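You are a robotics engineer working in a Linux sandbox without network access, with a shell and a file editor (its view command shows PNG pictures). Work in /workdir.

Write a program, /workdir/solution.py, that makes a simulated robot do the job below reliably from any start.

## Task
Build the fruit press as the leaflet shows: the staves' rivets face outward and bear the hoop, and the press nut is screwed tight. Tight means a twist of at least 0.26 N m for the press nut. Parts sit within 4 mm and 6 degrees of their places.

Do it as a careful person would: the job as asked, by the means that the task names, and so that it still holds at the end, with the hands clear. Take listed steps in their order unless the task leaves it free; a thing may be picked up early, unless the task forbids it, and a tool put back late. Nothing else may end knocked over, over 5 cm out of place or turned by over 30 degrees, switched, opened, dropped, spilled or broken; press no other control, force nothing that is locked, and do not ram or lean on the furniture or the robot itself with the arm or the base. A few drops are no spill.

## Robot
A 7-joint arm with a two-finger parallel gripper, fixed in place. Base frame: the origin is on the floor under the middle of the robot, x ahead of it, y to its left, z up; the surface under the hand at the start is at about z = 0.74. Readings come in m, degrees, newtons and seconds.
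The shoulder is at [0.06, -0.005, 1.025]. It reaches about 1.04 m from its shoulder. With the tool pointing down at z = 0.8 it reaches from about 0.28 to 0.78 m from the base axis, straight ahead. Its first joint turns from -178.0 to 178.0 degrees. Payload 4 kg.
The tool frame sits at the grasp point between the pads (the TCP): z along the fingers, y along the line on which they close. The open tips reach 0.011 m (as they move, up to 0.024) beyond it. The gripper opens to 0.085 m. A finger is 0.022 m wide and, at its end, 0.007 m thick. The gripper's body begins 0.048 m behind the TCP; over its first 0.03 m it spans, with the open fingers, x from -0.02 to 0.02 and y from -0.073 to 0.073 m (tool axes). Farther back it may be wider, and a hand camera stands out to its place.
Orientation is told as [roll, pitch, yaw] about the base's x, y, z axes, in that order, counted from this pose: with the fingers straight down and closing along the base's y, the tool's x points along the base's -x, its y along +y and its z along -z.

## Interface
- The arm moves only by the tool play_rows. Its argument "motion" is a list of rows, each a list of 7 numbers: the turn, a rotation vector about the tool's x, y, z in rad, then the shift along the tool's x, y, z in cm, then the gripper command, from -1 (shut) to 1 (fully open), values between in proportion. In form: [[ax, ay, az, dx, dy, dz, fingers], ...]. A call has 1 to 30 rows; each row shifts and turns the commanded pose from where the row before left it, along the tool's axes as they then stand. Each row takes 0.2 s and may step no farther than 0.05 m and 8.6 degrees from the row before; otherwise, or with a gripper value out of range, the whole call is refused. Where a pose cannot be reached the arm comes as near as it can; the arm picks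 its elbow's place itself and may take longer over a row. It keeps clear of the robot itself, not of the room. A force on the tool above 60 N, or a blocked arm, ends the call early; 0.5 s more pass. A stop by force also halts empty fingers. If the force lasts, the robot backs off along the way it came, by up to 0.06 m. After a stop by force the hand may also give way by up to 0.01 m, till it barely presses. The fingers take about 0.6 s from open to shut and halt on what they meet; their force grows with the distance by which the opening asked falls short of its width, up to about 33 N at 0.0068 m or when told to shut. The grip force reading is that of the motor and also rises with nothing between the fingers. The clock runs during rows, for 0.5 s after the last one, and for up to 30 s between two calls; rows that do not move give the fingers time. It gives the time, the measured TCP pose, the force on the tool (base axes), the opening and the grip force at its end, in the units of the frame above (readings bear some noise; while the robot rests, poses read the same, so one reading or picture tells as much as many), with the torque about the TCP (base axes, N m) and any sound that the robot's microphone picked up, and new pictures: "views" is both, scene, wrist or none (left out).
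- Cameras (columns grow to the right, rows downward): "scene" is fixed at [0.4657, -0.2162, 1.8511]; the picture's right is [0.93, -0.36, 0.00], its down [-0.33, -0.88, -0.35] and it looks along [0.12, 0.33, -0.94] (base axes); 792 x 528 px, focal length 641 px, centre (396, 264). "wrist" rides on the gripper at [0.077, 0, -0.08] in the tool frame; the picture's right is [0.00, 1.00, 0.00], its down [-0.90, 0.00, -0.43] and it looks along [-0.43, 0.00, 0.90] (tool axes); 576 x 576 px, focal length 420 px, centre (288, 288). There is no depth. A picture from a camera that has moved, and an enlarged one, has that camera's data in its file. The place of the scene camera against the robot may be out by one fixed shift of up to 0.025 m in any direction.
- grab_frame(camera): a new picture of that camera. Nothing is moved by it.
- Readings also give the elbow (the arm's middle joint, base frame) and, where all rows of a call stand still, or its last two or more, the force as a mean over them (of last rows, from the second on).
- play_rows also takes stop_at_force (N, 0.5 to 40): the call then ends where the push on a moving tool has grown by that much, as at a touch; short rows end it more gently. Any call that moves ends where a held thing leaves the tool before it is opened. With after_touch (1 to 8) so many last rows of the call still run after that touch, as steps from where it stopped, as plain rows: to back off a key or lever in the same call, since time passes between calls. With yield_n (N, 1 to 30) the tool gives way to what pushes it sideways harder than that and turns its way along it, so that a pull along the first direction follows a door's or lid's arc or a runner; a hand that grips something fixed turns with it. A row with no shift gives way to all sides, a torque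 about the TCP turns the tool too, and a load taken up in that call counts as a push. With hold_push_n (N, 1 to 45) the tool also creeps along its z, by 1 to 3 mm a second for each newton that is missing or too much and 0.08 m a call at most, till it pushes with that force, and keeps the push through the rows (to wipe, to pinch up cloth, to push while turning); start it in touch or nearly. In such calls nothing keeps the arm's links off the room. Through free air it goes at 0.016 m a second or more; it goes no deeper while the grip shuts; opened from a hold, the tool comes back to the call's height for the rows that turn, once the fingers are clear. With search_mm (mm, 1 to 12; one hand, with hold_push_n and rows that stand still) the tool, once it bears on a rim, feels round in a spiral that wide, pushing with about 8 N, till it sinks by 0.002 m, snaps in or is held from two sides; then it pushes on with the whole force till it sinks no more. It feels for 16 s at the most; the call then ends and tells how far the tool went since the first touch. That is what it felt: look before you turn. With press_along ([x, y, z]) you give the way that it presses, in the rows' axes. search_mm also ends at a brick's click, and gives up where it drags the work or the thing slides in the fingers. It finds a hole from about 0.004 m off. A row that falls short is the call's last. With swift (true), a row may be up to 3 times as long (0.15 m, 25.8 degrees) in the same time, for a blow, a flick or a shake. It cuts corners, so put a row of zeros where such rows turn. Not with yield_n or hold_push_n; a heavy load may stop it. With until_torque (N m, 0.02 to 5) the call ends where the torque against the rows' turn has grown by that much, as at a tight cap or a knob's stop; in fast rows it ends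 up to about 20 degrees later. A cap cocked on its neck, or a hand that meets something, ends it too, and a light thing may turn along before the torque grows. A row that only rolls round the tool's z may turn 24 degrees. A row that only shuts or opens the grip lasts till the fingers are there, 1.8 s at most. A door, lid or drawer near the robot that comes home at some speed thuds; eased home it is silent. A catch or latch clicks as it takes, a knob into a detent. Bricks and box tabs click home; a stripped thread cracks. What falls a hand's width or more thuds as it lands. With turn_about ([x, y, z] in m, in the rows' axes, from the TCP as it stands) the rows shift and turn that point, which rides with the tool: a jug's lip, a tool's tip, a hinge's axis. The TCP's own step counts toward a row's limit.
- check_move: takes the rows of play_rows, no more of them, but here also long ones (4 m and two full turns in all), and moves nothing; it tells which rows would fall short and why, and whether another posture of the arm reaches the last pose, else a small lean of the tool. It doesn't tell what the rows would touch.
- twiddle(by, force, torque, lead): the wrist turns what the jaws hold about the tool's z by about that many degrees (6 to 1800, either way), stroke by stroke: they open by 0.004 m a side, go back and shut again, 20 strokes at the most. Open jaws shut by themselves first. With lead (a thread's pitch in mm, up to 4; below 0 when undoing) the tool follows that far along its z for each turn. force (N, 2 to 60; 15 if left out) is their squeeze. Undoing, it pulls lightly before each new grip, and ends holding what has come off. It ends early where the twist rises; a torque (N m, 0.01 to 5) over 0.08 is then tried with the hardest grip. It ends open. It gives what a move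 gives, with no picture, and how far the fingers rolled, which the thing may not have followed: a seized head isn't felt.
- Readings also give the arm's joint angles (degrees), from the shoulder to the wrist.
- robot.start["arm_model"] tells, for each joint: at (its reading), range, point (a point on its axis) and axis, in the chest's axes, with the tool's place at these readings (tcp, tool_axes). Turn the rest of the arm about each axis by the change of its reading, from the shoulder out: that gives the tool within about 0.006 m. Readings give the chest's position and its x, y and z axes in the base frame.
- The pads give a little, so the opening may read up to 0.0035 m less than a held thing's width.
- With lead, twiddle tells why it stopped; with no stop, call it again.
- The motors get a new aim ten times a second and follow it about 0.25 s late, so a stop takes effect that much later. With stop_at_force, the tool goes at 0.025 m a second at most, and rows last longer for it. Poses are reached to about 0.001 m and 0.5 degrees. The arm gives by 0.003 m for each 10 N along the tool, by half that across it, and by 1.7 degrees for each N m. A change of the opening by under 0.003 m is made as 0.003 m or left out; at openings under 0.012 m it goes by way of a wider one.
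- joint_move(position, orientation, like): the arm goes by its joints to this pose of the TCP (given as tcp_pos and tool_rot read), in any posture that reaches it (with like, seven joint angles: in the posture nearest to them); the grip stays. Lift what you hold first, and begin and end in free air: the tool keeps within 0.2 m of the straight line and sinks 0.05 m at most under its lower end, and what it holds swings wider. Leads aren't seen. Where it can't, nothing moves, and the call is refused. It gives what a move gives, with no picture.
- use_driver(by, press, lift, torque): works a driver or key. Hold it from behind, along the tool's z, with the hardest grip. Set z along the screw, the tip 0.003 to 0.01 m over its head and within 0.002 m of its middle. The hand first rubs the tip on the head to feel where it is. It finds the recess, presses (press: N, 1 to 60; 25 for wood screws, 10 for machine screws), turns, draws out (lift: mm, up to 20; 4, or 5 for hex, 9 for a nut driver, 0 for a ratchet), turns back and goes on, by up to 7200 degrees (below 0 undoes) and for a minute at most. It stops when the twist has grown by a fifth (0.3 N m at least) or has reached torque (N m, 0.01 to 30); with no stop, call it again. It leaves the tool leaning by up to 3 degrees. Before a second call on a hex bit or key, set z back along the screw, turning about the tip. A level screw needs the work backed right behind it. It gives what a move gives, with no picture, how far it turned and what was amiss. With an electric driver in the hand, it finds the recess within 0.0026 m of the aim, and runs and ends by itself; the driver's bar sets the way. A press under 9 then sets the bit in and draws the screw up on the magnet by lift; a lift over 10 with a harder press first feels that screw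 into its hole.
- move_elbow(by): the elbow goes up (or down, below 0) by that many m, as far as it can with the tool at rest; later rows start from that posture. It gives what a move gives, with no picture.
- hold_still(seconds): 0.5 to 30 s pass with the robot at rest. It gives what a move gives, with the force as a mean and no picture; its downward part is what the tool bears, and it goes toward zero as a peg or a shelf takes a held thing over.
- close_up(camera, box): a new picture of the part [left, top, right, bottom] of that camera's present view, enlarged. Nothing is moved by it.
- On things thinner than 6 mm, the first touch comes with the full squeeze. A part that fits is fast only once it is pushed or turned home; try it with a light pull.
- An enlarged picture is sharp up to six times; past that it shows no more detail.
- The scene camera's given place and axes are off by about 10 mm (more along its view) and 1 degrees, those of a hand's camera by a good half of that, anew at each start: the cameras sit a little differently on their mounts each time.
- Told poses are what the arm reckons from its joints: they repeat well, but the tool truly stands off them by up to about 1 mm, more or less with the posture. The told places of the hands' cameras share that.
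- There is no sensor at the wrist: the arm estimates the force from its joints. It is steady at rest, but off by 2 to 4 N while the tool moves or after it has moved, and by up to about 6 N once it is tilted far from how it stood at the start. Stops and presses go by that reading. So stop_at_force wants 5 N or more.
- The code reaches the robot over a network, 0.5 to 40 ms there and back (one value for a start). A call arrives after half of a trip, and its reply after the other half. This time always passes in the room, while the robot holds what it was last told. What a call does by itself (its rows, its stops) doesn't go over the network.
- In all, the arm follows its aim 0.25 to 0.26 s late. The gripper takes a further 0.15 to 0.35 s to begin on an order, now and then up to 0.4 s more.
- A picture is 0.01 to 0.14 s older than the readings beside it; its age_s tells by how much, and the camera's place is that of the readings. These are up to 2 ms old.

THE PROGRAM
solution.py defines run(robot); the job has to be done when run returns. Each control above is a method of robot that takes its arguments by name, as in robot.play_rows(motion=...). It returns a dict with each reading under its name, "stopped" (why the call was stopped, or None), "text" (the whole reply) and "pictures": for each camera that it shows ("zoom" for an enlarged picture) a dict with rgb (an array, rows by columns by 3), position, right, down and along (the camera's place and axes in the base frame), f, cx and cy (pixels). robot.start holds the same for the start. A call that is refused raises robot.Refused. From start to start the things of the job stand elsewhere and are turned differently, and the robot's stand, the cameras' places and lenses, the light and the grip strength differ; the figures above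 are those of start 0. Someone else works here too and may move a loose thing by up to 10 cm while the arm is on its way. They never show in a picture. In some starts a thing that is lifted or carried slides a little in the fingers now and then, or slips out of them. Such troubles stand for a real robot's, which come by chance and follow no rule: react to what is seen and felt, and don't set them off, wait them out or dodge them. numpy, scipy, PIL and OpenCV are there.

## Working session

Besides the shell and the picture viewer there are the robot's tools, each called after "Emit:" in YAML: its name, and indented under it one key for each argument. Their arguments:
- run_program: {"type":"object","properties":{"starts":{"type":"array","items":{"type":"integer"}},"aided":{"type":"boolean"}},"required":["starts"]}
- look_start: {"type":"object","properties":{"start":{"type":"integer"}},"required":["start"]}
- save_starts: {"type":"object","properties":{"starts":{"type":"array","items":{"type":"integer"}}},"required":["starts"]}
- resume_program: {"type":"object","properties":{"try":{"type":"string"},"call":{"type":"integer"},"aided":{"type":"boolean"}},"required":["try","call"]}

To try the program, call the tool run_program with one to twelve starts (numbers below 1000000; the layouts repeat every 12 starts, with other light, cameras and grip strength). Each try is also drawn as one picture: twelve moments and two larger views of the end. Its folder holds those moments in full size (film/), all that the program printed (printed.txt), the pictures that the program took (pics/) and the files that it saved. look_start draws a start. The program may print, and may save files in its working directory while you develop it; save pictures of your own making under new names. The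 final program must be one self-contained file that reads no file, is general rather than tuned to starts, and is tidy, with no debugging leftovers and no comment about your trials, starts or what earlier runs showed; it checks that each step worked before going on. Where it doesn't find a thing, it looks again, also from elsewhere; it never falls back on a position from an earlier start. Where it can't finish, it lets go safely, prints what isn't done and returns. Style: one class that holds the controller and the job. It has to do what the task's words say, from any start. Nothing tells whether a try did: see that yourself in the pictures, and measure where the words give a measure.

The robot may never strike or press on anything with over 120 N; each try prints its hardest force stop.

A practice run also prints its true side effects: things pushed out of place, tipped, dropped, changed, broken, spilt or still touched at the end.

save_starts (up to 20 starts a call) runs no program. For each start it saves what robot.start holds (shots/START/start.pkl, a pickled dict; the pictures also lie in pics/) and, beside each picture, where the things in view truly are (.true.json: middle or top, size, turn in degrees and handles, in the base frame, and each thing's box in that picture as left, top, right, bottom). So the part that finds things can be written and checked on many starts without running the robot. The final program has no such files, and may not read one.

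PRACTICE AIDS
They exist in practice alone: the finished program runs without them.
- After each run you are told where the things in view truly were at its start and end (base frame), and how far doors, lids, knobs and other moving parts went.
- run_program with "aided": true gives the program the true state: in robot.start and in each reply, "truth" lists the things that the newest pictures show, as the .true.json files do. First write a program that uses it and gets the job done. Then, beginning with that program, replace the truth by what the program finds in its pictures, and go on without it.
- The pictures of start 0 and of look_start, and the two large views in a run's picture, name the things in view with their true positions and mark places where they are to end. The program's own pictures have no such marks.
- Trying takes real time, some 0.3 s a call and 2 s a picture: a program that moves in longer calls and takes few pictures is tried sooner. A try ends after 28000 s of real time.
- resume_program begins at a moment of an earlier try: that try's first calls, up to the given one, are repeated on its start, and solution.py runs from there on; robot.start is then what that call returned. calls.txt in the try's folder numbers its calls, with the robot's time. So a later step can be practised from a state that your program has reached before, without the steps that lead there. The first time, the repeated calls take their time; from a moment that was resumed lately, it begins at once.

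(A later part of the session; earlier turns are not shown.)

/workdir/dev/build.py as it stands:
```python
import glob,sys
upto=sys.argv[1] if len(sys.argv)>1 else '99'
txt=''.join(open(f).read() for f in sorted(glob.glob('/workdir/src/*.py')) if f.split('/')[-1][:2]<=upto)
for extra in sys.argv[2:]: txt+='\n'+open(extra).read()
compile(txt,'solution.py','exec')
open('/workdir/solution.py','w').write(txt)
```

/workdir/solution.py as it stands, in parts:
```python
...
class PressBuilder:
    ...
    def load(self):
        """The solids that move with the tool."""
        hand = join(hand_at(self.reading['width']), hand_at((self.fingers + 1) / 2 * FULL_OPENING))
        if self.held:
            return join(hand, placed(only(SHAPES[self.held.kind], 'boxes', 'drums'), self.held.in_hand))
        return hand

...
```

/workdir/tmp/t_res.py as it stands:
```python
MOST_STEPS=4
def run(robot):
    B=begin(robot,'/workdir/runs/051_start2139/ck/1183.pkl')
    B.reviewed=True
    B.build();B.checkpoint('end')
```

View /workdir/tmp/end059a.png

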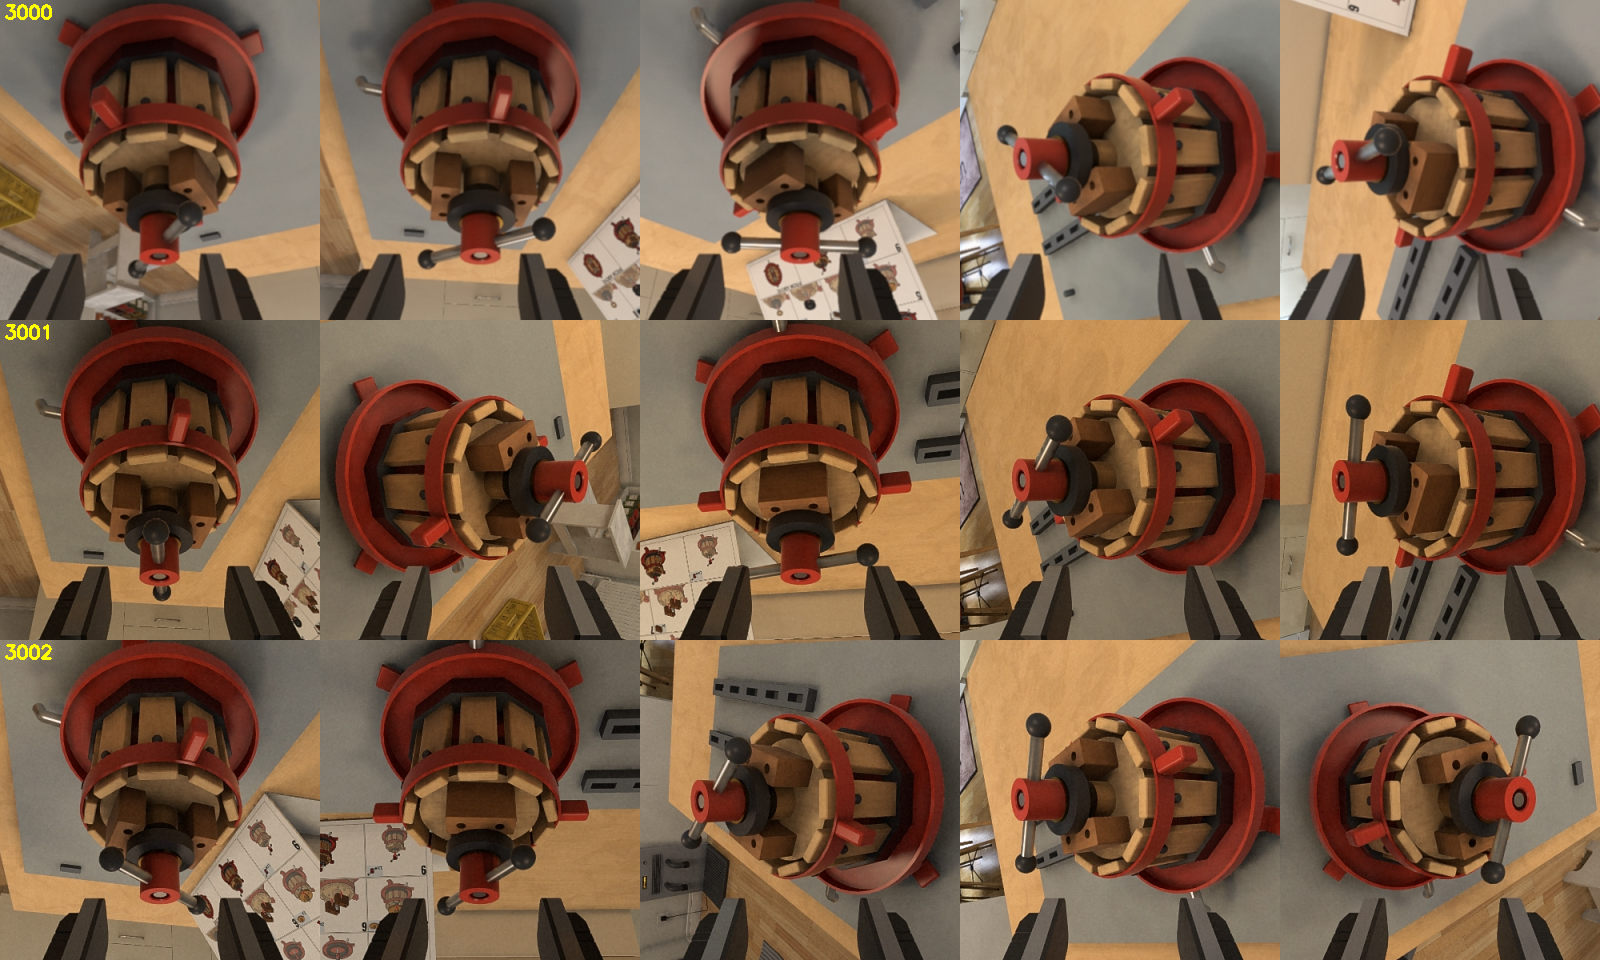

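View /workdir/tmp/end059b.png

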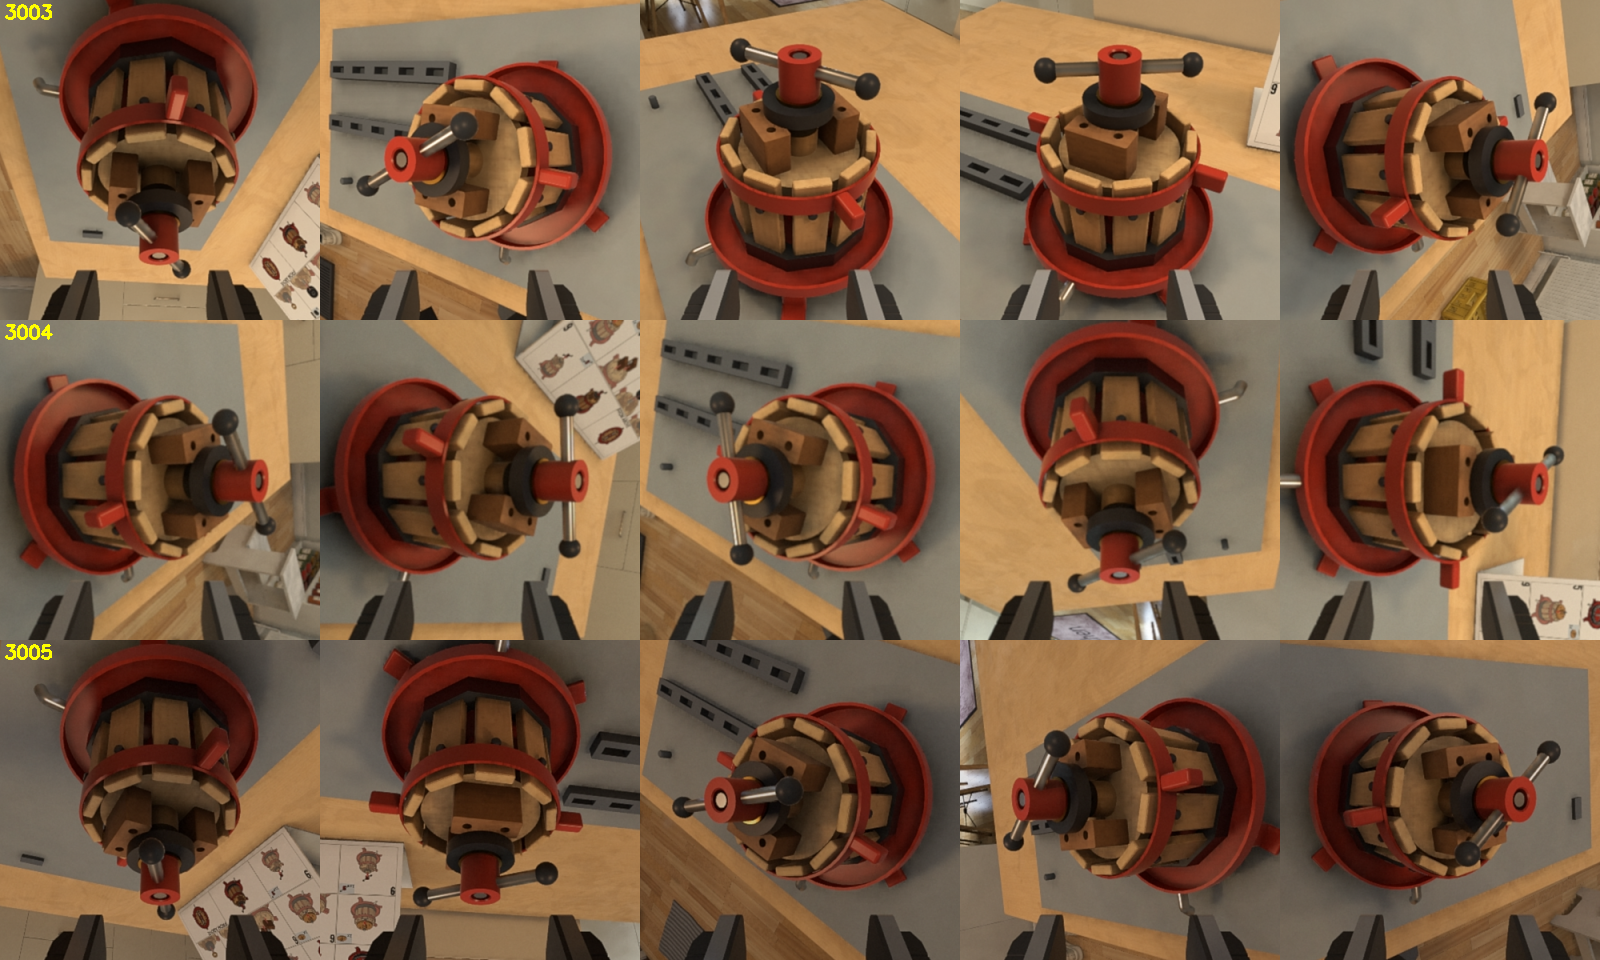

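View /workdir/tmp/end060a.png

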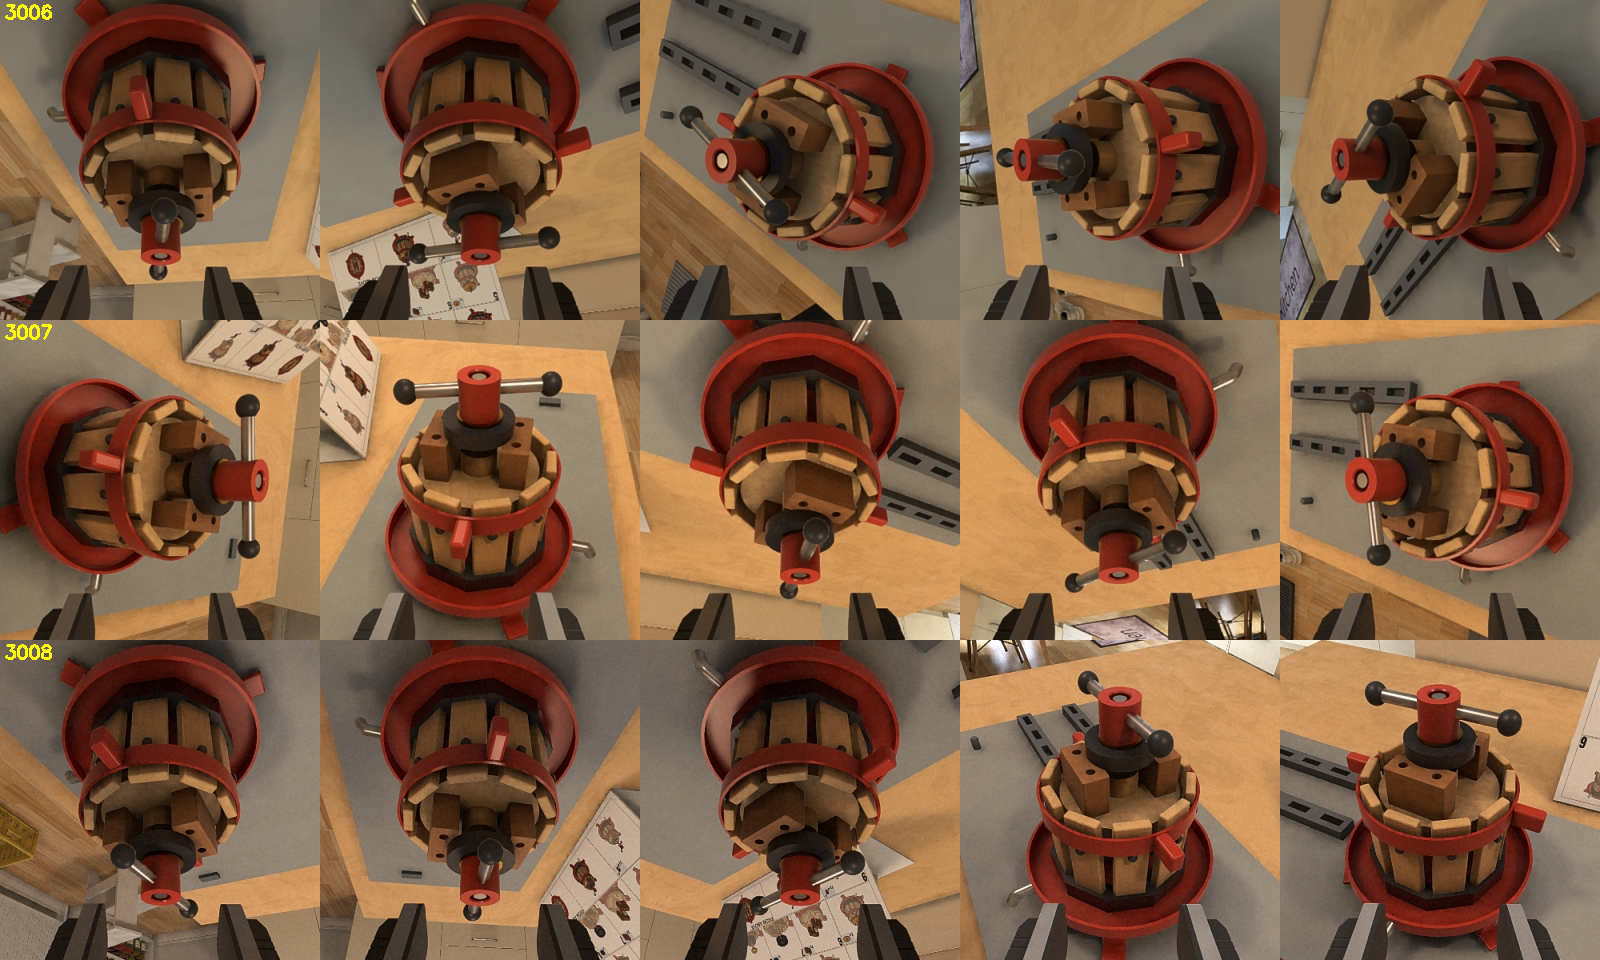

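View /workdir/tmp/end060b.png

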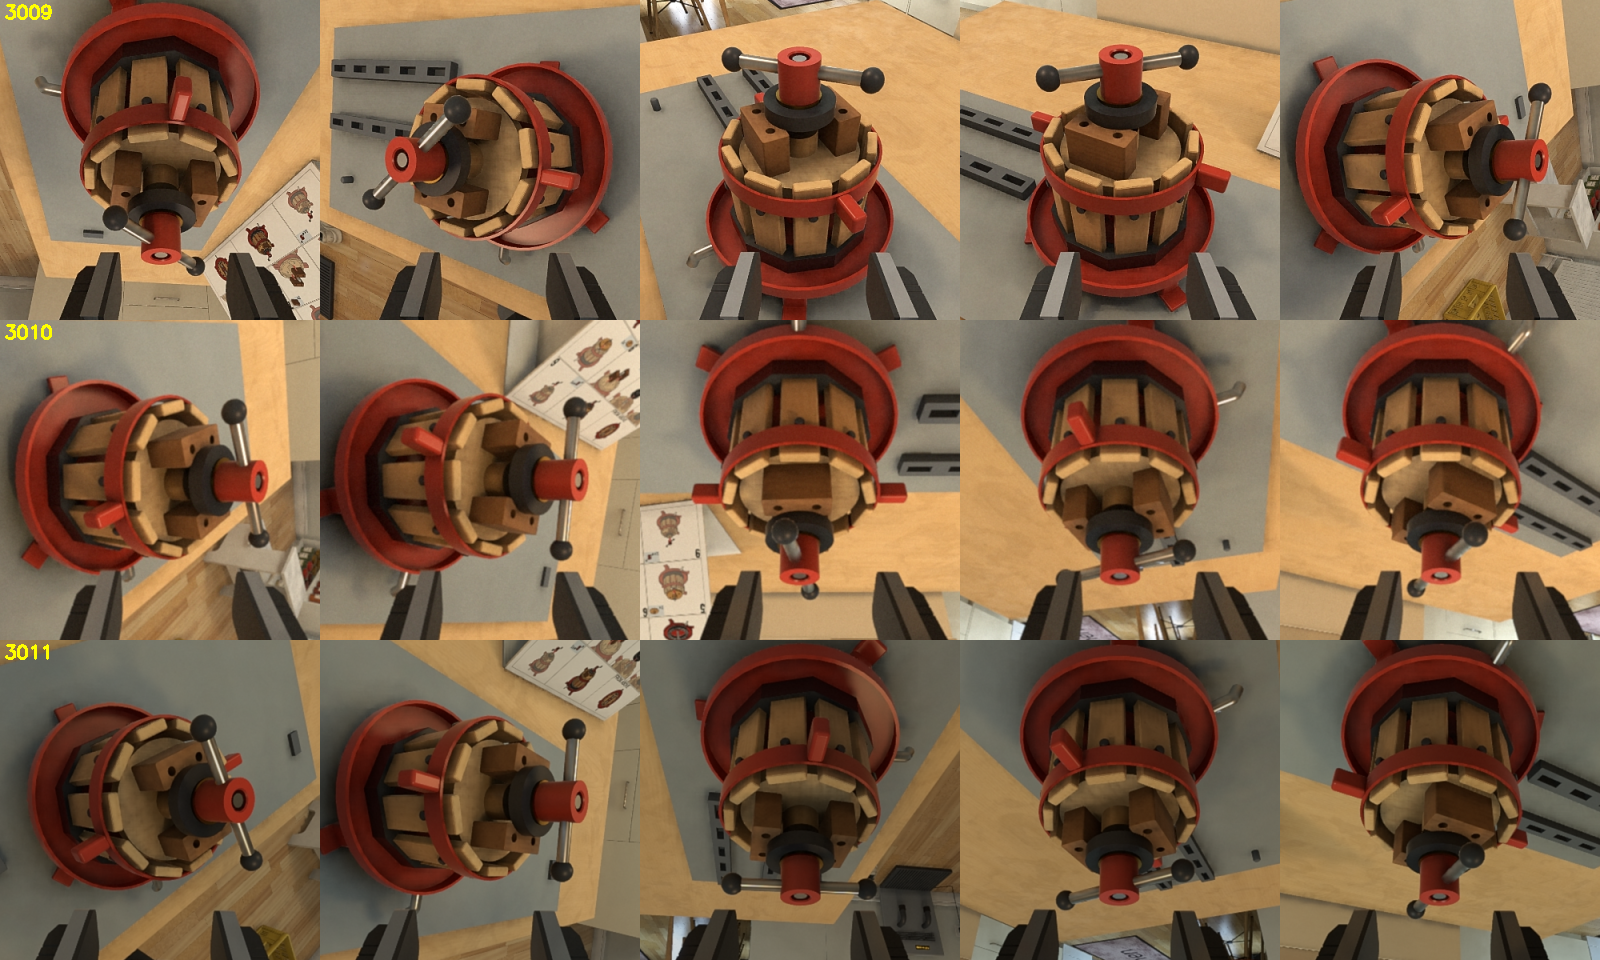

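```bash
cd /workdir && grep -n -E "def (screw|tighten|review|advance|unfinished|get_clear|play)" solution.py; sed -n '/def screw/,/def build/p' solution.py | head -170; grep -v -E "play_rows$|hold_still$|grab_frame$" runs/060_start3008/calls.txt | cut -c1-200 | head
```

```text
1545:    def play(self, poses, free=True, **options):
2525:    def screw(self, nut):
2543:    def unfinished(self):
2582:    def review(self):
2597:    def advance(self):
2636:    def get_clear(self, setbacks):
    def screw(self, nut):
        """Gives the nut up to half a turn, pressing it on at first, and notes when it has become tight."""
        nut.T = self.on_thread(nut.T)
        if not self.take(self.nut_grasp(nut)):
            return
        push = {'hold_push_n': 8} if nut.T[2, 3] - self.press[2, 3] > TIGHT_NUT + 3 * PITCH else {}
        if not self.wind(np.clip(self.wrist_room() - rad(8), 0.5, np.pi), 30, until_torque=0.55, **push):
            for _ in range(30):
                self.settle()
                self.tight = self.reading['moment'][2] > TIGHT_TWIST
                if self.tight or not self.wind(rad(3), 2):
                    break
        self.check_grip()
        self.release()
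        nut.T, nut.fitted = self.on_thread(nut.T), True

    # ------------------------------------------------------------ the job

    def unfinished(self):
        """The kinds of parts that are not all in their places, in the leaflet's order."""
        return [kind for kind, count in COUNTS.items() if len(self.fitted(kind)) < count]

    def due(self):
        """The kind of part whose turn it is; None once all are fitted."""
        return next(iter(self.unfinished()), None)

    def search(self, part):
        """Looks for a part round the place where it was last, ever farther out."""
        part.searches += 1
        if part.searches > 2:
            return self.survey()
        place = np.r_[part.T[:2, 3], min(part.T[2, 3], ground(self.press, part.T[:3, 3]) + 0.04)]
        self.look_round(place, 0.03 + 0.08 * part.searches, 3 + 3 * part.searches)

    def make_room(self, parts):
        """A move that takes another loose part out of the way of these, or of the press."""
        spots = np.array([p.T[:3, 3] for p in parts] + [self.press[:3, 3]])

        def far(part):
            return np.linalg.norm(spots - part.T[:3, 3], axis=1).min()

        others = sorted((p for p in without(self.loose(), parts) if p.moves < 3 and far(p) < 0.16), key=far)
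        return next(filter(None, (self.next_move([p], False) for p in others)), None)

    def refit(self, part, views):
        """Fits a part in the press afresh, from where it was left and from other poses that it may well have."""
        known, give, starts = self.world([part]), (0.02,) * 3 + (0.001,) * 3, [part.T]
        if part.kind == 'stave':
            starts.append(min(self.seats('stave'), key=lambda T: apart(part.T, T)[0]))
        if part.kind == 'block':
            starts += [self.base @ turn(Z, angle) @ inv(self.base) @ part.T for angle in rad([4, -4, -8, -12])]
        fits = [fit(body_of(part.kind), start, views, (2, 1.2, 0.8), known, give)[0] for start in starts]
        credits = [edge_credit(part.kind, T, views, known, 0.7) for T in fits]
        part.credit, part.T = max(credits), fits[np.argmax(credits)]
        if part.kind == 'stave':
            read_rivet(part, views, known)

    def review(self):
        """Looks at the press from all sides and checks afresh what can be seen of the parts in it."""
        staves = np.array([p.T for p in self.fitted('stave')])
        heads = np.array([apply(T, RIVET + 4 * MM * Y) for T in staves])
        poses = self.choose_views(heads, [heads.mean(0)], 0.32, 5, (20, 35, 50), self.world(), faces=staves[:, :3, 1])
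        views = self.pictures_from(poses)
        self.reviewed = True
        self.follow_base(views)
        for part in self.fitted():
            self.refit(part, views)
        for part in self.fitted():
            part.fitted = self.in_place(part)
            if part.credit < 0.3:
                self.lose(part)

    def advance(self):
        """Does the next thing that brings the job on; returns False if it is done or nothing more can be done."""
        kind = self.due()
        loose = [p for p in self.loose() if p.kind == kind]
        sought = [p for p in self.missing if p.searches < (3 if loose or p.kind != kind else 5)]
        doubtful = [p for p in loose if not p.sure and not p.inspected and abs(p.T[2, 2]) > 0.98]
        if self.held:
            self.put(self.refuge())
        elif self.balked:
            self.balked = False
            self.look_round(self.base[:3, 3], 0.1, 5)
        elif sought and not self.tight:
            self.search(sought[0])
        elif not self.reviewed and (self.tight or kind not in ('drain tube', 'stave', None)):
            self.review()
        elif self.tight:
            return False
        elif kind is None:
            self.screw(self.fitted('press nut')[0])
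        elif doubtful:
            self.inspect(doubtful[0])
        elif loose and (move := self.next_move(loose) or self.make_room(loose) or next(self.pushes(loose[0]), None)):
            self.make(move)
        elif self.fresh_looks:
            self.fresh_looks -= 1
            self.located = self.located or self.locate_press()
            if self.located:
                self.survey()
        else:
            return False
        return True

    def let_go(self):
        """Lowers the held part till it rests on something, leaves it there, and draws the hand back."""
        self.inch(shift(z=-0.3) @ self.tool, 0.005, 8)
        self.held.T = self.tool @ self.held.in_hand
        self.lose(self.held)
        self.release()

    def get_clear(self, setbacks):
        """After several setbacks in a row, raises the hand a little, and at last gets rid of what it holds."""
        if self.held and setbacks > 7:
            self.let_go()
        elif setbacks % 4 == 3:
            self.inch(shift(z=0.04) @ self.tool, 0.005, 8)

    def build(self):
7 7.3 s close_up
11 11.3 s close_up
15 15.2 s close_up
19 19.9 s close_up
23 25.1 s close_up
27 31.0 s close_up
32 39.5 s close_up
```

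```bash
cd /workdir && python3 - <<'E'
import glob,cv2,json,numpy as np
C={3001:('059',.594,.226),3002:('059',.58,.04),3006:('060',.368,-.382),3009:('060',.523,.297),3010:('060',.63,-.11),3011:('060',.382,.368)}
rows=[]
for s,(r,x,y) in C.items():
    f=sorted(glob.glob(f'runs/{r}_start{s}/pics/*wrist*.png'),key=lambda p:int(p.split('/')[-1].split('_')[0]))
    got=[]
    for p in f[-45:]:
        j=json.load(open(p[:-4]+'.json'))
        if not got and s==3001 and p==f[-45]: print(list(j))
        P=np.array([x,y,.934])-np.array(j['position']); d=P@j['along']
        if d<0.05: continue
        u=j['cx']+j['f']*(P@j['right'])/d; v=j['cy']+j['f']*(P@j['down'])/d
        h=int(j['f']*0.032/d)
        if not(h<u<576-h and h<v<576-h): continue
        im=cv2.imread(p)[int(v)-h:int(v)+h,int(u)-h:int(u)+h]
        im=cv2.resize(im,(130,130),interpolation=cv2.INTER_CUBIC); cv2.putText(im,p.split('/')[-1].split('_')[0],(2,126),0,0.4,(255,255,255),1); got.append(im)
    idx=np.linspace(0,len(got)-1,12).astype(int)
    row=np.hstack([got[i] for i in idx]); cv2.putText(row,str(s),(4,16),0,0.55,(0,255,255),2); rows.append(row)
cv2.imwrite('tmp/washers.png',np.vstack(rows))
E
sed -n '1545,1640p' solution.py
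```

```text
['position', 'right', 'down', 'along', 'f', 'cx', 'cy', 'age_s']
    def play(self, poses, free=True, **options):
        """Runs through the poses; returns whether all were played. In free air the aim is trimmed to the readings."""
        for i in range(0, len(poses), 30):
            batch = poses[i:i + 30]
            self.reading = self.robot.play_rows(motion=rows_for(self.aim, batch, self.fingers), **options)
            self.settled = False
            distance, angle = apart(batch[-1], self.tool)
            if self.reading['stopped'] or distance > 0.015 or angle > rad(3):
                self.aim = self.tool
                return False
            self.aim = batch[-1]
        if free:
            self.aim = nudged(self.aim, 0.25 * twist_between(self.aim, self.tool))
        return True

    def glide(self, T):
        """A straight move through free air."""
        return self.play(between(self.aim, T, 0.03))

    def settle(self):
        if not self.settled:
            self.reading, self.settled = self.robot.hold_still(seconds=0.5), True

    def inch(self, T, step, force=None):
        """A straight move that makes up for how far the arm stands off its aim; returns whether it went all the way."""
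        poses = between(self.aim, nudged(T, twist_between(self.tool, self.aim)), step)
        return self.play(poses, free=False, **({'stop_at_force': force} if force else {}))

    def set_opening(self, opening):
        self.fingers = float(np.clip(2 * opening / FULL_OPENING - 1, -1, 1))

    def grip(self, opening):
        self.set_opening(opening)
        self.play([self.aim], free=False)

    def fixtures(self):
        return join(placed(BASE, self.base), placed(BENCH, self.press))

    def world(self, but=()):
        """Everything that stands still, as one shape."""
        return join(self.fixtures(), self.surroundings, shapes_of(without(self.parts, [self.held, *but])))

    def load(self):
        """The solids that move with the tool."""
        hand = join(hand_at(self.reading['width']), hand_at((self.fingers + 1) / 2 * FULL_OPENING))
        if self.held:
            return join(hand, placed(only(SHAPES[self.held.kind], 'boxes', 'drums'), self.held.in_hand))
        return hand

    def joints(self, T):
        """The joint angles of the arm's simple model at a pose near the present one."""
        now = rad(self.reading['joint angles'])
        options = postures(self.arm, T, rad(steps(90, 3)))
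        if options is None:
            return now
        options = np.r_[options, options * (1, 1, 1, 1, 1, -1, 1) + np.pi * np.array([0, 0, 0, 0, 1, 0, 1])]
        options += np.round((now - options) / (2 * np.pi)) * 2 * np.pi
        return options[np.argmin(np.linalg.norm(options - now, axis=1))]

    def route(self, start, goal, solids, cloud):
        """Poses along a clear path between two postures, raised at the shoulder as far as needed; or None."""
        first, last = forward(self.arm, start)[0], forward(self.arm, goal)[0]
        ends = [(T, clearance(solids, T, cloud, self.press)) for T in (first, last)]
        for rise, ramp in ((0, 0.3), (0.12, 0.3), (0.24, 0.25), (0.24, 0.08), (0.4, 0.25), (0.4, 0.08), (0.6, 0.12)):
            def at(s):
                along = np.clip((s - 0.6 * (0.3 - ramp)) / (1 - 1.2 * (0.3 - ramp)), 0, 1)
                lift = rise * np.sin(np.pi / 2 * min(1, s / 0.3, (1 - s) / 0.3))
                return forward(self.arm, start + (goal - start) * along - lift * np.eye(7)[1])[0]

            poses, s, gap = [first], 0.0, ends[0][1]
            while s < 1 and len(poses) < 200:
                step = min(1 - s, 0.25)
                while True:
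                    T = at(s + step)
                    excess = stride(poses[-1], T, np.clip(gap, 0.012, 0.045))
                    if excess <= 1:
                        break
                    step *= 0.93 / excess
                s, gap = s + step, clearance(solids, T, cloud, self.press)
                poses.append(T)
                if gap < min([0.028] + [g - 0.002 + 0.15 * apart(T, end)[0] for end, g in ends]):
                    break
            else:
                if s >= 1:
                    return poses[1:]
        return None

    def escapes(self, T, solids, cloud):
        """Short straight ways from a pose into open space, each as a list of poses, the handiest first."""
        here, gap = posture(self.arm, T, LEAST_SPARE)[0], clearance(solids, T, cloud, self.press)
        ways = [(max(0.028 - gap, 0), [T])]
        for move in (0.035 * Z, -0.04 * T[:3, 2], 0.07 * Z, -0.08 * T[:3, 2], 0.12 * Z):
            poses = between(T, shift(*move) @ T, 0.018)
            gaps, there = [clearance(solids, P, cloud, self.press) for P in poses], posture(self.arm, poses[-1])[0]
            handy = there is not None and (here is None or effort(here, there) < 1.2)
            if handy and min(gaps) > min(gap - 3 * MM, 0.012):
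```

View /workdir/tmp/washers.png

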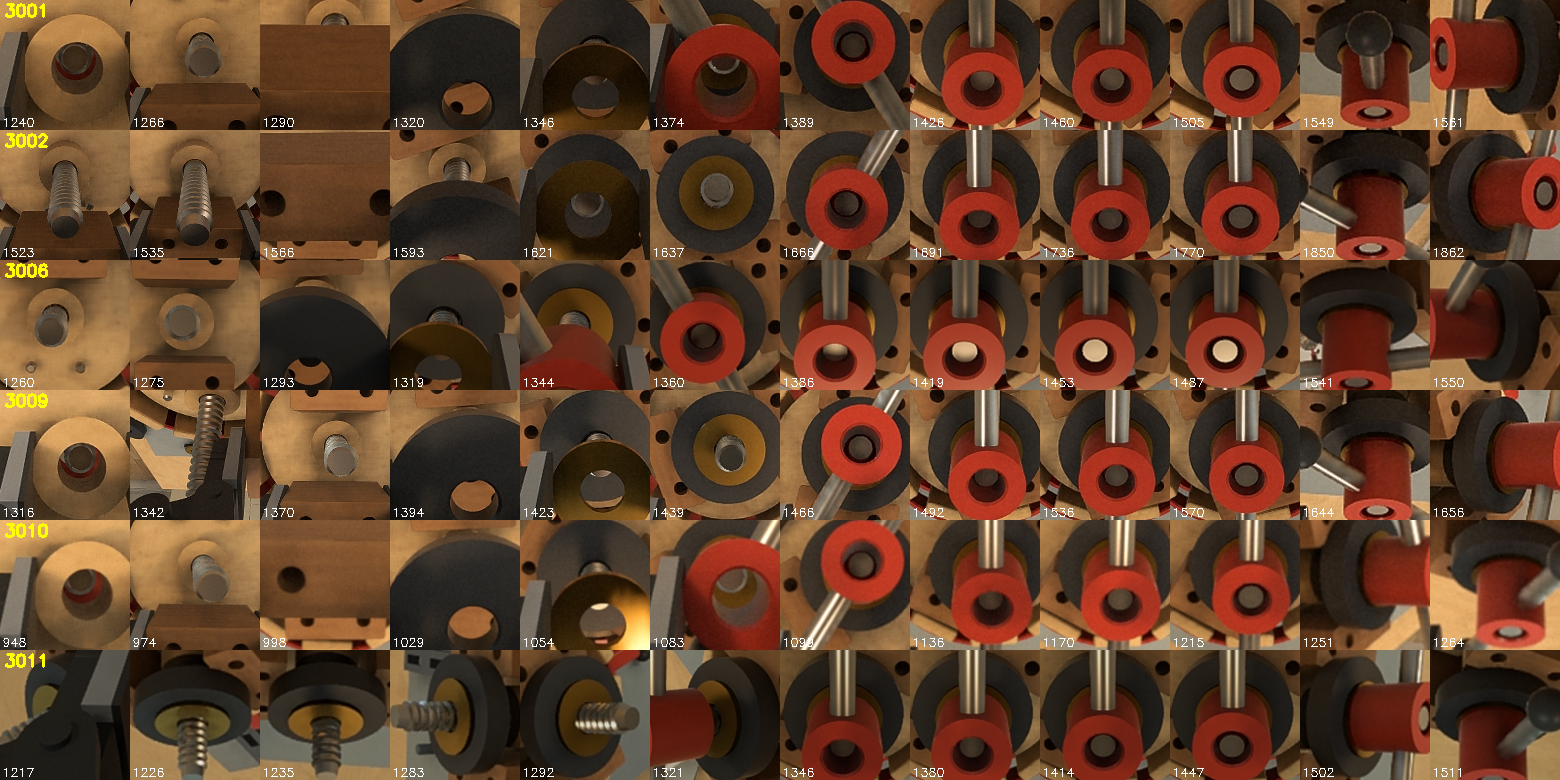

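View /workdir/runs/060_start3008/film.png

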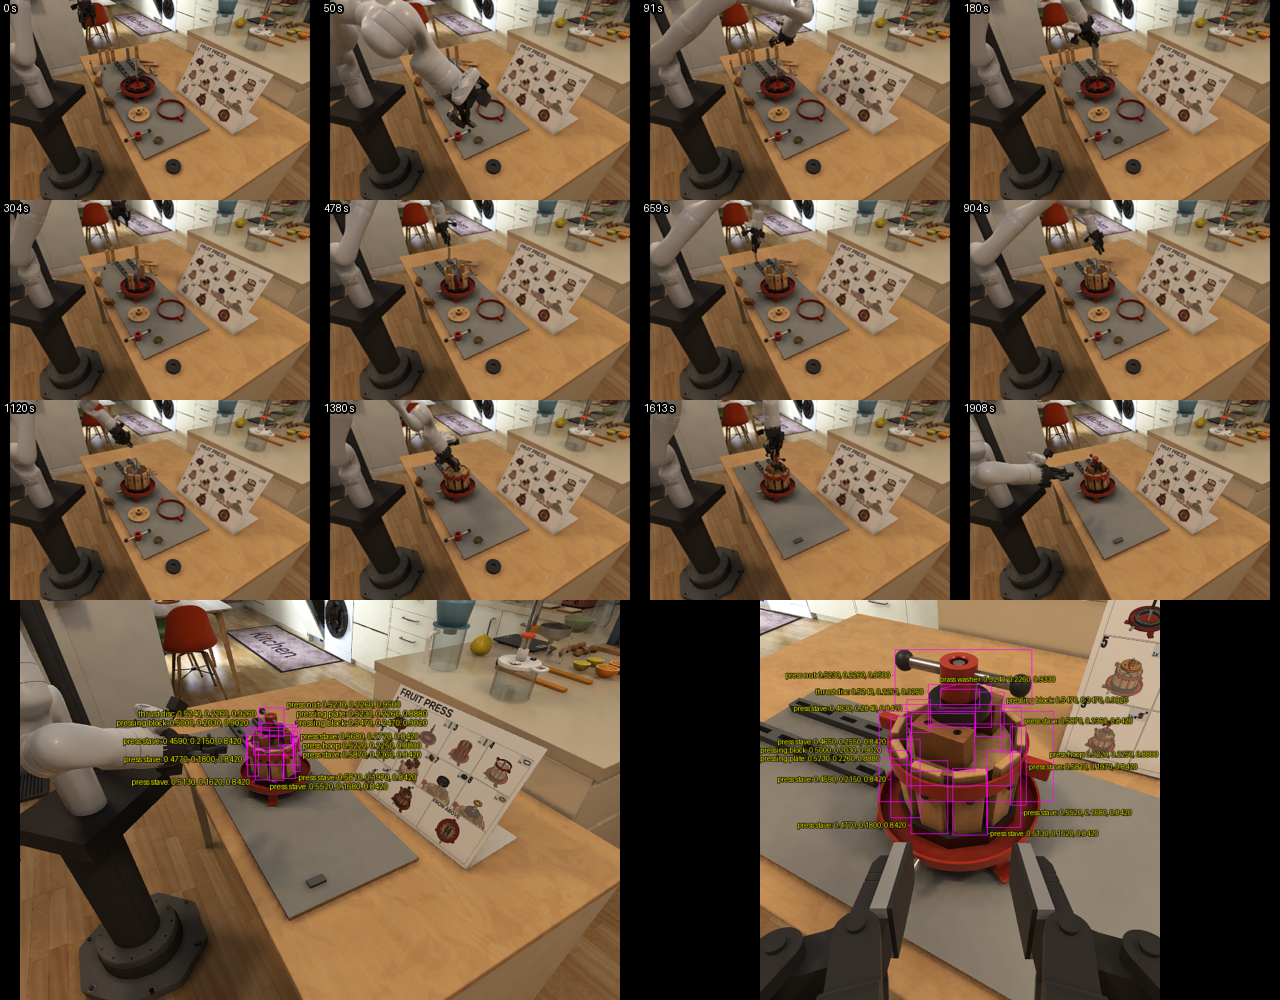

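```bash
cd /workdir && grep -l "near the robot" runs/*/log.txt runs/*/printed.txt 2>/dev/null | head -20; grep -h -B2 -A2 "arm was blocked" runs/*/log.txt 2>/dev/null | cut -c1-220 | head -40; cat dev/res.sh; cat dev/harness.py | head -90; sed -n '1143,1236p' solution.py
```

```text
runs/032_start69/log.txt
runs/060_start3008/printed.txt
CHECKPOINT 578  clock 823.5 real 1021 cpu 109 rss 580 {'play': 559, 'hold': 81, 'grab': 69, 'clos': 3}
SEARCH stave 0 [-520.0, -140.0, -60.1]
   #579 r6  t824.3 F[2.1, 1.1, -3.5] Mz-0.15 w38.7 z0.7893 stopped in row 1: the arm was blocked (arm near the robot's body); the 
   #580 r14  t828.4 F[-1.3, 0.6, -0.2] Mz0.1 w38.7 z0.9684  
   #583 r4  t830.9 F[-1.2, -1.8, -0.2] Mz-0.02 w38.7 z0.9367  
# res.sh RUN CALL [STEPS] [python to run first] : build a dev solution that resumes from a checkpoint
cd /workdir; d=$(ls -d runs/$1*); 
cat > tmp/t_res.py <<EOT
MOST_STEPS=${3:-110}
def run(robot):
    B=begin(robot,'/workdir/$d/ck/$2.pkl')
    $4
    B.build();B.checkpoint('end')
EOT
python3 dev/build.py 99 dev/harness.py tmp/t_res.py; echo $d
import fcntl,ctypes,resource,time,pickle,traceback,os
def lean(v): return np.arccos(np.clip(v[2],-1,1))
def dumpview(v): return dict(rgb=v.rgb,f=v.f,centre=v.centre,eye=v.eye,tool=getattr(v,'tool',None),hand=vars(v.hand),grey=v.grey)
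def undumpview(v):
    w=make_view(dict(rgb=v['rgb'],f=v['f'],cx=v['centre'][0]+.5,cy=v['centre'][1]+.5),v['eye'],Record(**v['hand']),v['grey']);w.tool=v['tool'];return w
class Spy:
    def __init__(s,robot,n=0): s.robot=robot;s.start=robot.start;s.Refused=robot.Refused;s.n=n;s.pics=0;s.truth=[]
    def __getattr__(s,name):
        def f(**k):
            t0=time.time();r=getattr(s.robot,name)(**k);s.n+=1;SPENT[name]=SPENT.get(name,0)+time.time()-t0
            if r.get('truth'): s.truth=r['truth']
            if r.get('pictures'): s.pics+=1
            if name=='hold_still' and abs(r['moment'][2])>.4: LOG('   hold Mz',r['moment'][2])
            if name=='play_rows':
                LOG(f"   #{s.n} r{len(k['motion'])} {' '.join(f'{a[:6]}={b}' for a,b in k.items() if a!='motion')} t{r['clock']} F{r['wrist_force']} Mz{r['moment'][2]} w{r['width']*1000:.1f} z{r['tcp_pos'][2]} {(r['stopped'] or '')[:70]} {r.get('sound') or ''}")
            return r
        return f
def LOG(*a):
    with open('log.txt','a') as f: print(*a,file=f)
def mm(v): return np.round(np.asarray(v)*1000,1).tolist()
def dtw(A,B):
    t=twist_between(A,B);return f'{np.round(np.degrees(t[:3]),1).tolist()} {mm(t[3:])}'
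class Dev(PressBuilder):
    def light_state(s):
        d={k:v for k,v in vars(s).items() if k not in('robot','views','reading')}
        d['reading']={k:v for k,v in s.reading.items() if k not in('pictures','truth')}
        d['parts']=[Record(**{**vars(p),'views':[],'is_held':p is s.held}) for p in s.parts];d['missing']=[Record(**{**vars(p),'views':[]}) for p in s.missing];d['held']=None
        d['surroundings']=shape(cloud=s.surroundings.cloud.astype(np.float32))
        return d
    def checkpoint(s,tag=''):
        d=s.light_state();os.makedirs('ck',exist_ok=True)
        for p,q in zip(s.parts,d['parts']):
            for v in p.views[:6]:
                if not hasattr(v,'file'):
                    v.file=os.path.abspath(f'ck/v{s.robot.n}_{id(v)}.pkl');pickle.dump(dumpview(v),open(v.file,'wb'))
                q.views.append(v.file)
        d['n']=s.robot.n;pickle.dump(d,open(f'ck/{s.robot.n}.pkl','wb'));LOG(f'CHECKPOINT {s.robot.n} {tag} clock {s.reading["clock"]} real {time.time()-T0:.0f} cpu {time.process_time():.0f} rss {resource.getrusage(0).ru_maxrss//1024} { {k[:4]:round(v) for k,v in SPENT.items()} }')
    def snap(s,box=None):
        v=super().snap(box)
        if s.parts and KEEP:
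            os.makedirs('ck',exist_ok=True);d=s.light_state();d['surroundings']=shape();pickle.dump((dumpview(v),d,s.robot.truth),open(f'ck/p{s.robot.n}.pkl','wb'))
        return v
    def confirm(s,part,view,*a):
        T=part.T
        try: super().confirm(part,view,*a)
        finally: LOG(f'  p{s.robot.n} confirm {part.kind} credit {part.credit:.2f} {dtw(T,part.T)}',part.signs.round(1) if part.kind=='stave' else '')
    def measure_hold(s,view):
        T=s.held.in_hand;super().measure_hold(view);LOG(f'  p{s.robot.n} hold credit {s.held.credit:.2f} {dtw(T,s.held.in_hand)}')
    def sight(s,site,view):
        T=super().sight(site,view);LOG(f'  p{s.robot.n} sight {mm(T[:3,3]-site.T[:3,3])}');return T
    def bring(s,T,height,step,force=None):
        h=super().bring(T,height,step,force);LOG(f'  bring {height*1000:.1f} -> {dtw(T,s.held.T)}');return h
    def take_stock(s,views,centre,reach,least):
        n=[p for p in s.parts];os.makedirs('ck',exist_ok=True)
        for v in views:
            v.file=os.path.abspath(f'ck/v{s.robot.n}_{id(v)}.pkl');pickle.dump(dumpview(v),open(v.file,'wb'))
        pickle.dump(([v.file for v in views],centre,reach,s.light_state()),open(f'ck/s{s.robot.n}.pkl','wb'))
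        with open('/tmp/stock.lock','w') as lock:
            fcntl.flock(lock,fcntl.LOCK_EX);super().take_stock(views,centre,reach,least);ctypes.CDLL('libc.so.6').malloc_trim(0)
        LOG(f'  stock s{s.robot.n} {len(views)} views; new',[(p.kind[:5],round(float(p.credit),2),np.round(1000*apply(inv(s.press),p.T[:3,3])).astype(int).tolist(),int(p.sure),int(p.fitted)) for p in s.parts if not any(p is q for q in n)],'lacking',{k:v for k,v in s.lacking().items() if v})
    def make(s,m):
        if m.way=='push': t=f"push {mm(m.slide@s.press[:3,:3])} l{np.degrees(lean(-(m.part.T@m.grasp)[:3,2])):.0f}"
        else:
            a,b=m.part.T@m.grasp,m.target.T@m.grasp
            t=f"{m.part.kind}>{m.target.name} {m.way} c{m.cost:.1f} w{m.width*1000:.0f} g{m.gap*1000:.0f} l{np.degrees(lean(-a[:3,2])):.0f}/{np.degrees(lean(-b[:3,2])):.0f} sure {m.part.sure} to {mm(apply(inv(s.press),m.target.T[:3,3]))}"
        s.checkpoint();LOG('MOVE',t,'from',mm(apply(inv(s.press),m.part.T[:3,3])))
        super().make(m)
    def advance(s):
        try: return super().advance()
        except Exception as e:
            LOG('TROUBLE',s.robot.n,repr(e))
            if not isinstance(e,(RuntimeError,s.robot.Refused)): LOG(traceback.format_exc())
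            raise
    def follow_base(s,v):
        T=s.base;super().follow_base(v)
        if not np.allclose(T,s.base): LOG('TROUBLE base drift',dtw(T,s.base))
    def screw(s,n): s.checkpoint();LOG('SCREW',mm(n.T[2,3]-s.press[2,3]));super().screw(n)
    def search(s,p): s.checkpoint();LOG('SEARCH',p.kind,p.searches,mm(apply(inv(s.press),p.T[:3,3])));super().search(p)
    def inspect(s,p): s.checkpoint();LOG('INSPECT',p.signs.round(1),mm(apply(inv(s.press),p.T[:3,3])));super().inspect(p)
    def review(s):
        s.checkpoint();P=[p for p in s.parts if p.fitted];super().review()
        LOG('REVIEW',[(p.kind[:2],round(float(p.credit),2),int(p.fitted),round(float(p.signs[0]-p.signs[1:].max()),1))+min([(round(1000*float(apart(p.T,T)[0]),1),round(float(np.degrees(min(apart(p.T,T@R)[1] for R in likenesses(p.kind,120)))),1)) for T in seats_of(p.kind,s.base)]) for p in P])
    def refuge(s): s.checkpoint();r=super().refuge();LOG('REFUGE',r.name,mm(apply(inv(s.press),r.T[:3,3])));return r
    def next_move(s,parts,*a):
        t=time.process_time();m=super().next_move(parts,*a)
        if not m: s.checkpoint();LOG('NOMOVE',[p.kind for p in parts],round(time.process_time()-t))
        return m
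def restore(d,robot=None):
    B=Dev.__new__(Dev);B.drift=np.eye(4);B.balked=False;B.surveys=1;B.__dict__.update(d);B.views=[];B.robot=robot;B.surroundings=shape(cloud=B.surroundings.cloud.astype(float))
    cache={}
def tool_pose(reading):
    return pose(reading['tcp_pos'], Rotation.from_euler('xyz', reading['tool_rot'], degrees=True).as_matrix() @ DOWN)


def arm_of(start):
    """The arm as shoulder, elbow and wrist, each a single point."""
    model = start['arm_model']
    points = np.array(model['point'] + [model['tcp']])
    lengths = [np.linalg.norm(points[j] - points[i]) for i, j in ((1, 3), (3, 5), (5, 7))]
    shoulder = np.r_[points[0, :2], points[1, 2]] + start['chest position']
    return Record(shoulder=shoulder, lengths=lengths, limits=rad(model['range']))


def forward(arm, q):
    """Tool pose, elbow and wrist at the joint angles q."""
    T, joints = pose(arm.shoulder), []
    for (twist, bend), length in zip(((q[0], q[1]), (-q[2], q[3]), (-q[4], q[5])), arm.lengths):
        T = T @ turn(Z, twist) @ turn(Y, bend) @ shift(z=length)
        joints.append(T[:3, 3])
    return T @ turn(Z, np.pi - q[6]), joints[0], joints[1]


def postures(arm, T, swivels):
    """Joint angles for a tool pose, one row for each swivel of the elbow away from straight up; None if too far."""
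    upper, fore, hand = arm.lengths
    span = T[:3, 3] - hand * T[:3, 2] - arm.shoulder
    reach = np.linalg.norm(span)
    if not upper - fore < reach < upper + fore:
        return None
    axes = frame(arm.shoulder, span, Z)[:3, :3]
    out = (upper ** 2 - fore ** 2 + reach ** 2) / (2 * reach)
    side = np.sqrt(upper ** 2 - out ** 2)
    e1 = np.c_[side * np.cos(swivels), side * np.sin(swivels), np.full(len(swivels), out)] @ axes.T / upper
    e2 = (span - upper * e1) / fore
    hinge = unit(np.cross(e1, e2))

    def twist_bend_twist(M, free):
        first, bend = np.arctan2(M[:, 1, 2], M[:, 0, 2]), np.arccos(np.clip(M[:, 2, 2], -1, 1))
        last = np.arctan2(M[:, 2, 1], -M[:, 2, 0])
        flip = np.abs((first, last)[free]) > rad((125, 90)[free])
        wrapped = [(a + np.pi * flip + np.pi) % (2 * np.pi) - np.pi for a in (first, last)]
        return wrapped[0], np.where(flip, -bend, bend), wrapped[1]

    q1, q2, q3 = twist_bend_twist(np.stack([np.cross(hinge, e1), hinge, e1], 2), 1)
    q5, q6, q7 = twist_bend_twist(np.stack([np.cross(hinge, e2), hinge, e2], 1) @ T[:3, :3] * (-1, -1, 1), 0)
    return np.c_[q1, q2, -q3, np.arccos(np.clip(dot(e1, e2), -1, 1)), -q5, q6, -q7]


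def posture(arm, T, spare=rad(5)):
    """The most comfortable joint angles for a tool pose and their strain (0 is easy).

    Gives (None, inf) if a joint has too little to spare."""
    swivels = rad([0, -12, 12, -24, 24])
    q = postures(arm, T, swivels)
    if q is None:
        return None, np.inf
    room = np.minimum(q - arm.limits[:, 0], arm.limits[:, 1] - q) - spare
    room[:, 3] = np.minimum(room[:, 3], q[:, 3] - rad(17) - spare)
    strain = np.maximum(1 - room / rad(22), 0).sum(1) + 2 * np.abs(swivels) + np.maximum(np.abs(q[:, 4]) - rad(60), 0)
    strain[(room < 0).any(1)] = np.inf
    best = np.argmin(strain)
    return (q[best], strain[best]) if np.isfinite(strain[best]) else (None, np.inf)


def between(A, B, step=0.045, angle=rad(8)):
    """Evenly spaced poses after A up to B."""
    twist = twist_between(A, B)
    count = int(max(1, np.ceil(np.linalg.norm(twist[3:]) / step), np.ceil(np.linalg.norm(twist[:3]) / angle)))
    return [nudged(A, twist * k / count) for k in range(1, count + 1)]


def rows_for(start, poses, fingers):
    moves = [inv(a) @ b for a, b in zip([start] + poses, poses)]
    return [[*map(float, rotvec(move)), *map(float, 100 * move[:3, 3]), float(fingers)] for move in moves]


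def twist_between(A, B):
    return np.r_[rotvec(B[:3, :3] @ A[:3, :3].T), B[:3, 3] - A[:3, 3]]


def stride(A, B, step):
    """The move from A to B as a share of what one row may do, if no point of the hand is to go much beyond step."""
    distance, angle = apart(A, B)
    return max(distance / step, angle / min(rad(8), step / 0.12))


def effort(q1, q2):
    return (np.abs(q1 - q2) * (1.6, 1.6, 0.3, 1, 0.7, 1, 1)).max()



# ---------------------------------------------------------------- grasps
# A grasp is a line along which the hand comes in. Its pose has the fingertips level with an anchor in the part;
# the depth is how far they go on past it.
```

```bash
cd /workdir && sed -n '1641,1700p' solution.py; grep -n "the arm was stopped" solution.py; cat runs/060_start3008/printed.txt; python3 - <<'E'
import glob,json,numpy as np
f=sorted(glob.glob('runs/060_start3008/pics/*wrist.json'),key=lambda p:int(p.split('/')[-1].split('_')[0]))
for p in f:
    j=json.load(open(p)); P=np.array(j['position'])
    if np.hypot(*P[:2])<0.3: print(p.split('/')[-1],P.round(3),np.round(j['along'],2))
E
```

```text
                ways.append((max(0.028 - gaps[-1], 0) + 0.05 * np.linalg.norm(move), [T] + poses))
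        return [poses for _, poses in sorted(ways, key=lambda way: way[0])]

    def path(self, T):
        """Poses along a clear path from the present aim to T."""
        solids, cloud = self.load(), self.world().cloud
        ways = list(itertools.product(*[enumerate(self.escapes(end, solids, cloud)) for end in (self.aim, T)]))
        for (_, out), (_, back) in sorted(ways, key=lambda pair: pair[0][0] + pair[1][0])[:10]:
            poses = self.route(self.joints(out[-1]), posture(self.arm, back[-1], LEAST_SPARE)[0], solids, cloud)
            if poses:
                return out[1:] + between(out[-1], poses[0], 0.048, rad(8.5)) + poses[1:] + back[-2::-1]
        raise RuntimeError('there is no clear path')

    def sidestep(self):
        """Goes a little way toward the open space over the press, and so away from the robot's body, if it can."""
        way = unit(self.press[:3, 3] + 0.3 * Z - self.aim[:3, 3])
        poses, solids, cloud = between(self.aim, shift(*0.1 * way) @ self.aim, 0.02), self.load(), self.world().cloud
        self.play(list(itertools.takewhile(lambda T: self.reachable(T, solids, cloud, 0.02), poses)))

    def follow(self, poses):
        """Runs along a path. The hoop can swing down about its lug, so it is carried slowly and kept an eye on."""
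        if not (self.held and self.held.kind == 'hoop'):
            return self.play(poses)
        for i in range(0, len(poses), 4):
            if self.sagged():
                raise RuntimeError('the hoop has swung down in the fingers')
            if not self.play(poses[i:i + 4], stop_at_force=10):
                return False
        return True

    def travel(self, T):
        """Goes to a pose by a clear path."""
        if posture(self.arm, T, LEAST_SPARE)[0] is None:
            raise RuntimeError('a pose is out of reach')
        for _ in range(3):
            if self.follow(self.path(T)):
                return
            if self.held:
                self.check_grip()
            if self.reading['stopped']:
                raise RuntimeError('the arm was stopped: ' + str(self.reading['stopped']))
            self.sidestep()
        raise RuntimeError('the arm falls short of a pose')

    def reachable(self, T, solids, cloud, margin):
        in_reach = posture(self.arm, T, LEAST_SPARE)[0] is not None
        return in_reach and clearance(solids, T, cloud, self.press, margin + MM) >= margin

    # ------------------------------------------------------------ looking

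    def snap(self, box=None):
        """A wrist picture, or an enlarged part of it."""
        self.settle()
        if box is None:
            picture = self.robot.grab_frame(camera='wrist')['pictures']['wrist']
        else:
            picture = self.robot.close_up(camera='wrist', box=box)['pictures']['zoom']
        tool = pose(self.reading['tcp_pos'], camera_pose(picture)[:3, :3] @ self.told_axes.T)
        view = make_view(picture, tool @ self.mount, placed(hand_in_view(self.reading['width']), tool), self.grey)
        view.tool = tool
1681:                raise RuntimeError('the arm was stopped: ' + str(self.reading['stopped']))
Setback: the stave has slipped out of the fingers
Setback: the arm was stopped: stopped in row 14: the arm was blocked (arm near the robot's body); the commanded pose is now the measured one
The press is built and its nut is tight.
081_wrist.json [0.076 0.249 1.1  ] [ 0.5   0.37 -0.78]
094_wrist.json [0.177 0.175 1.099] [ 0.    0.51 -0.86]
```

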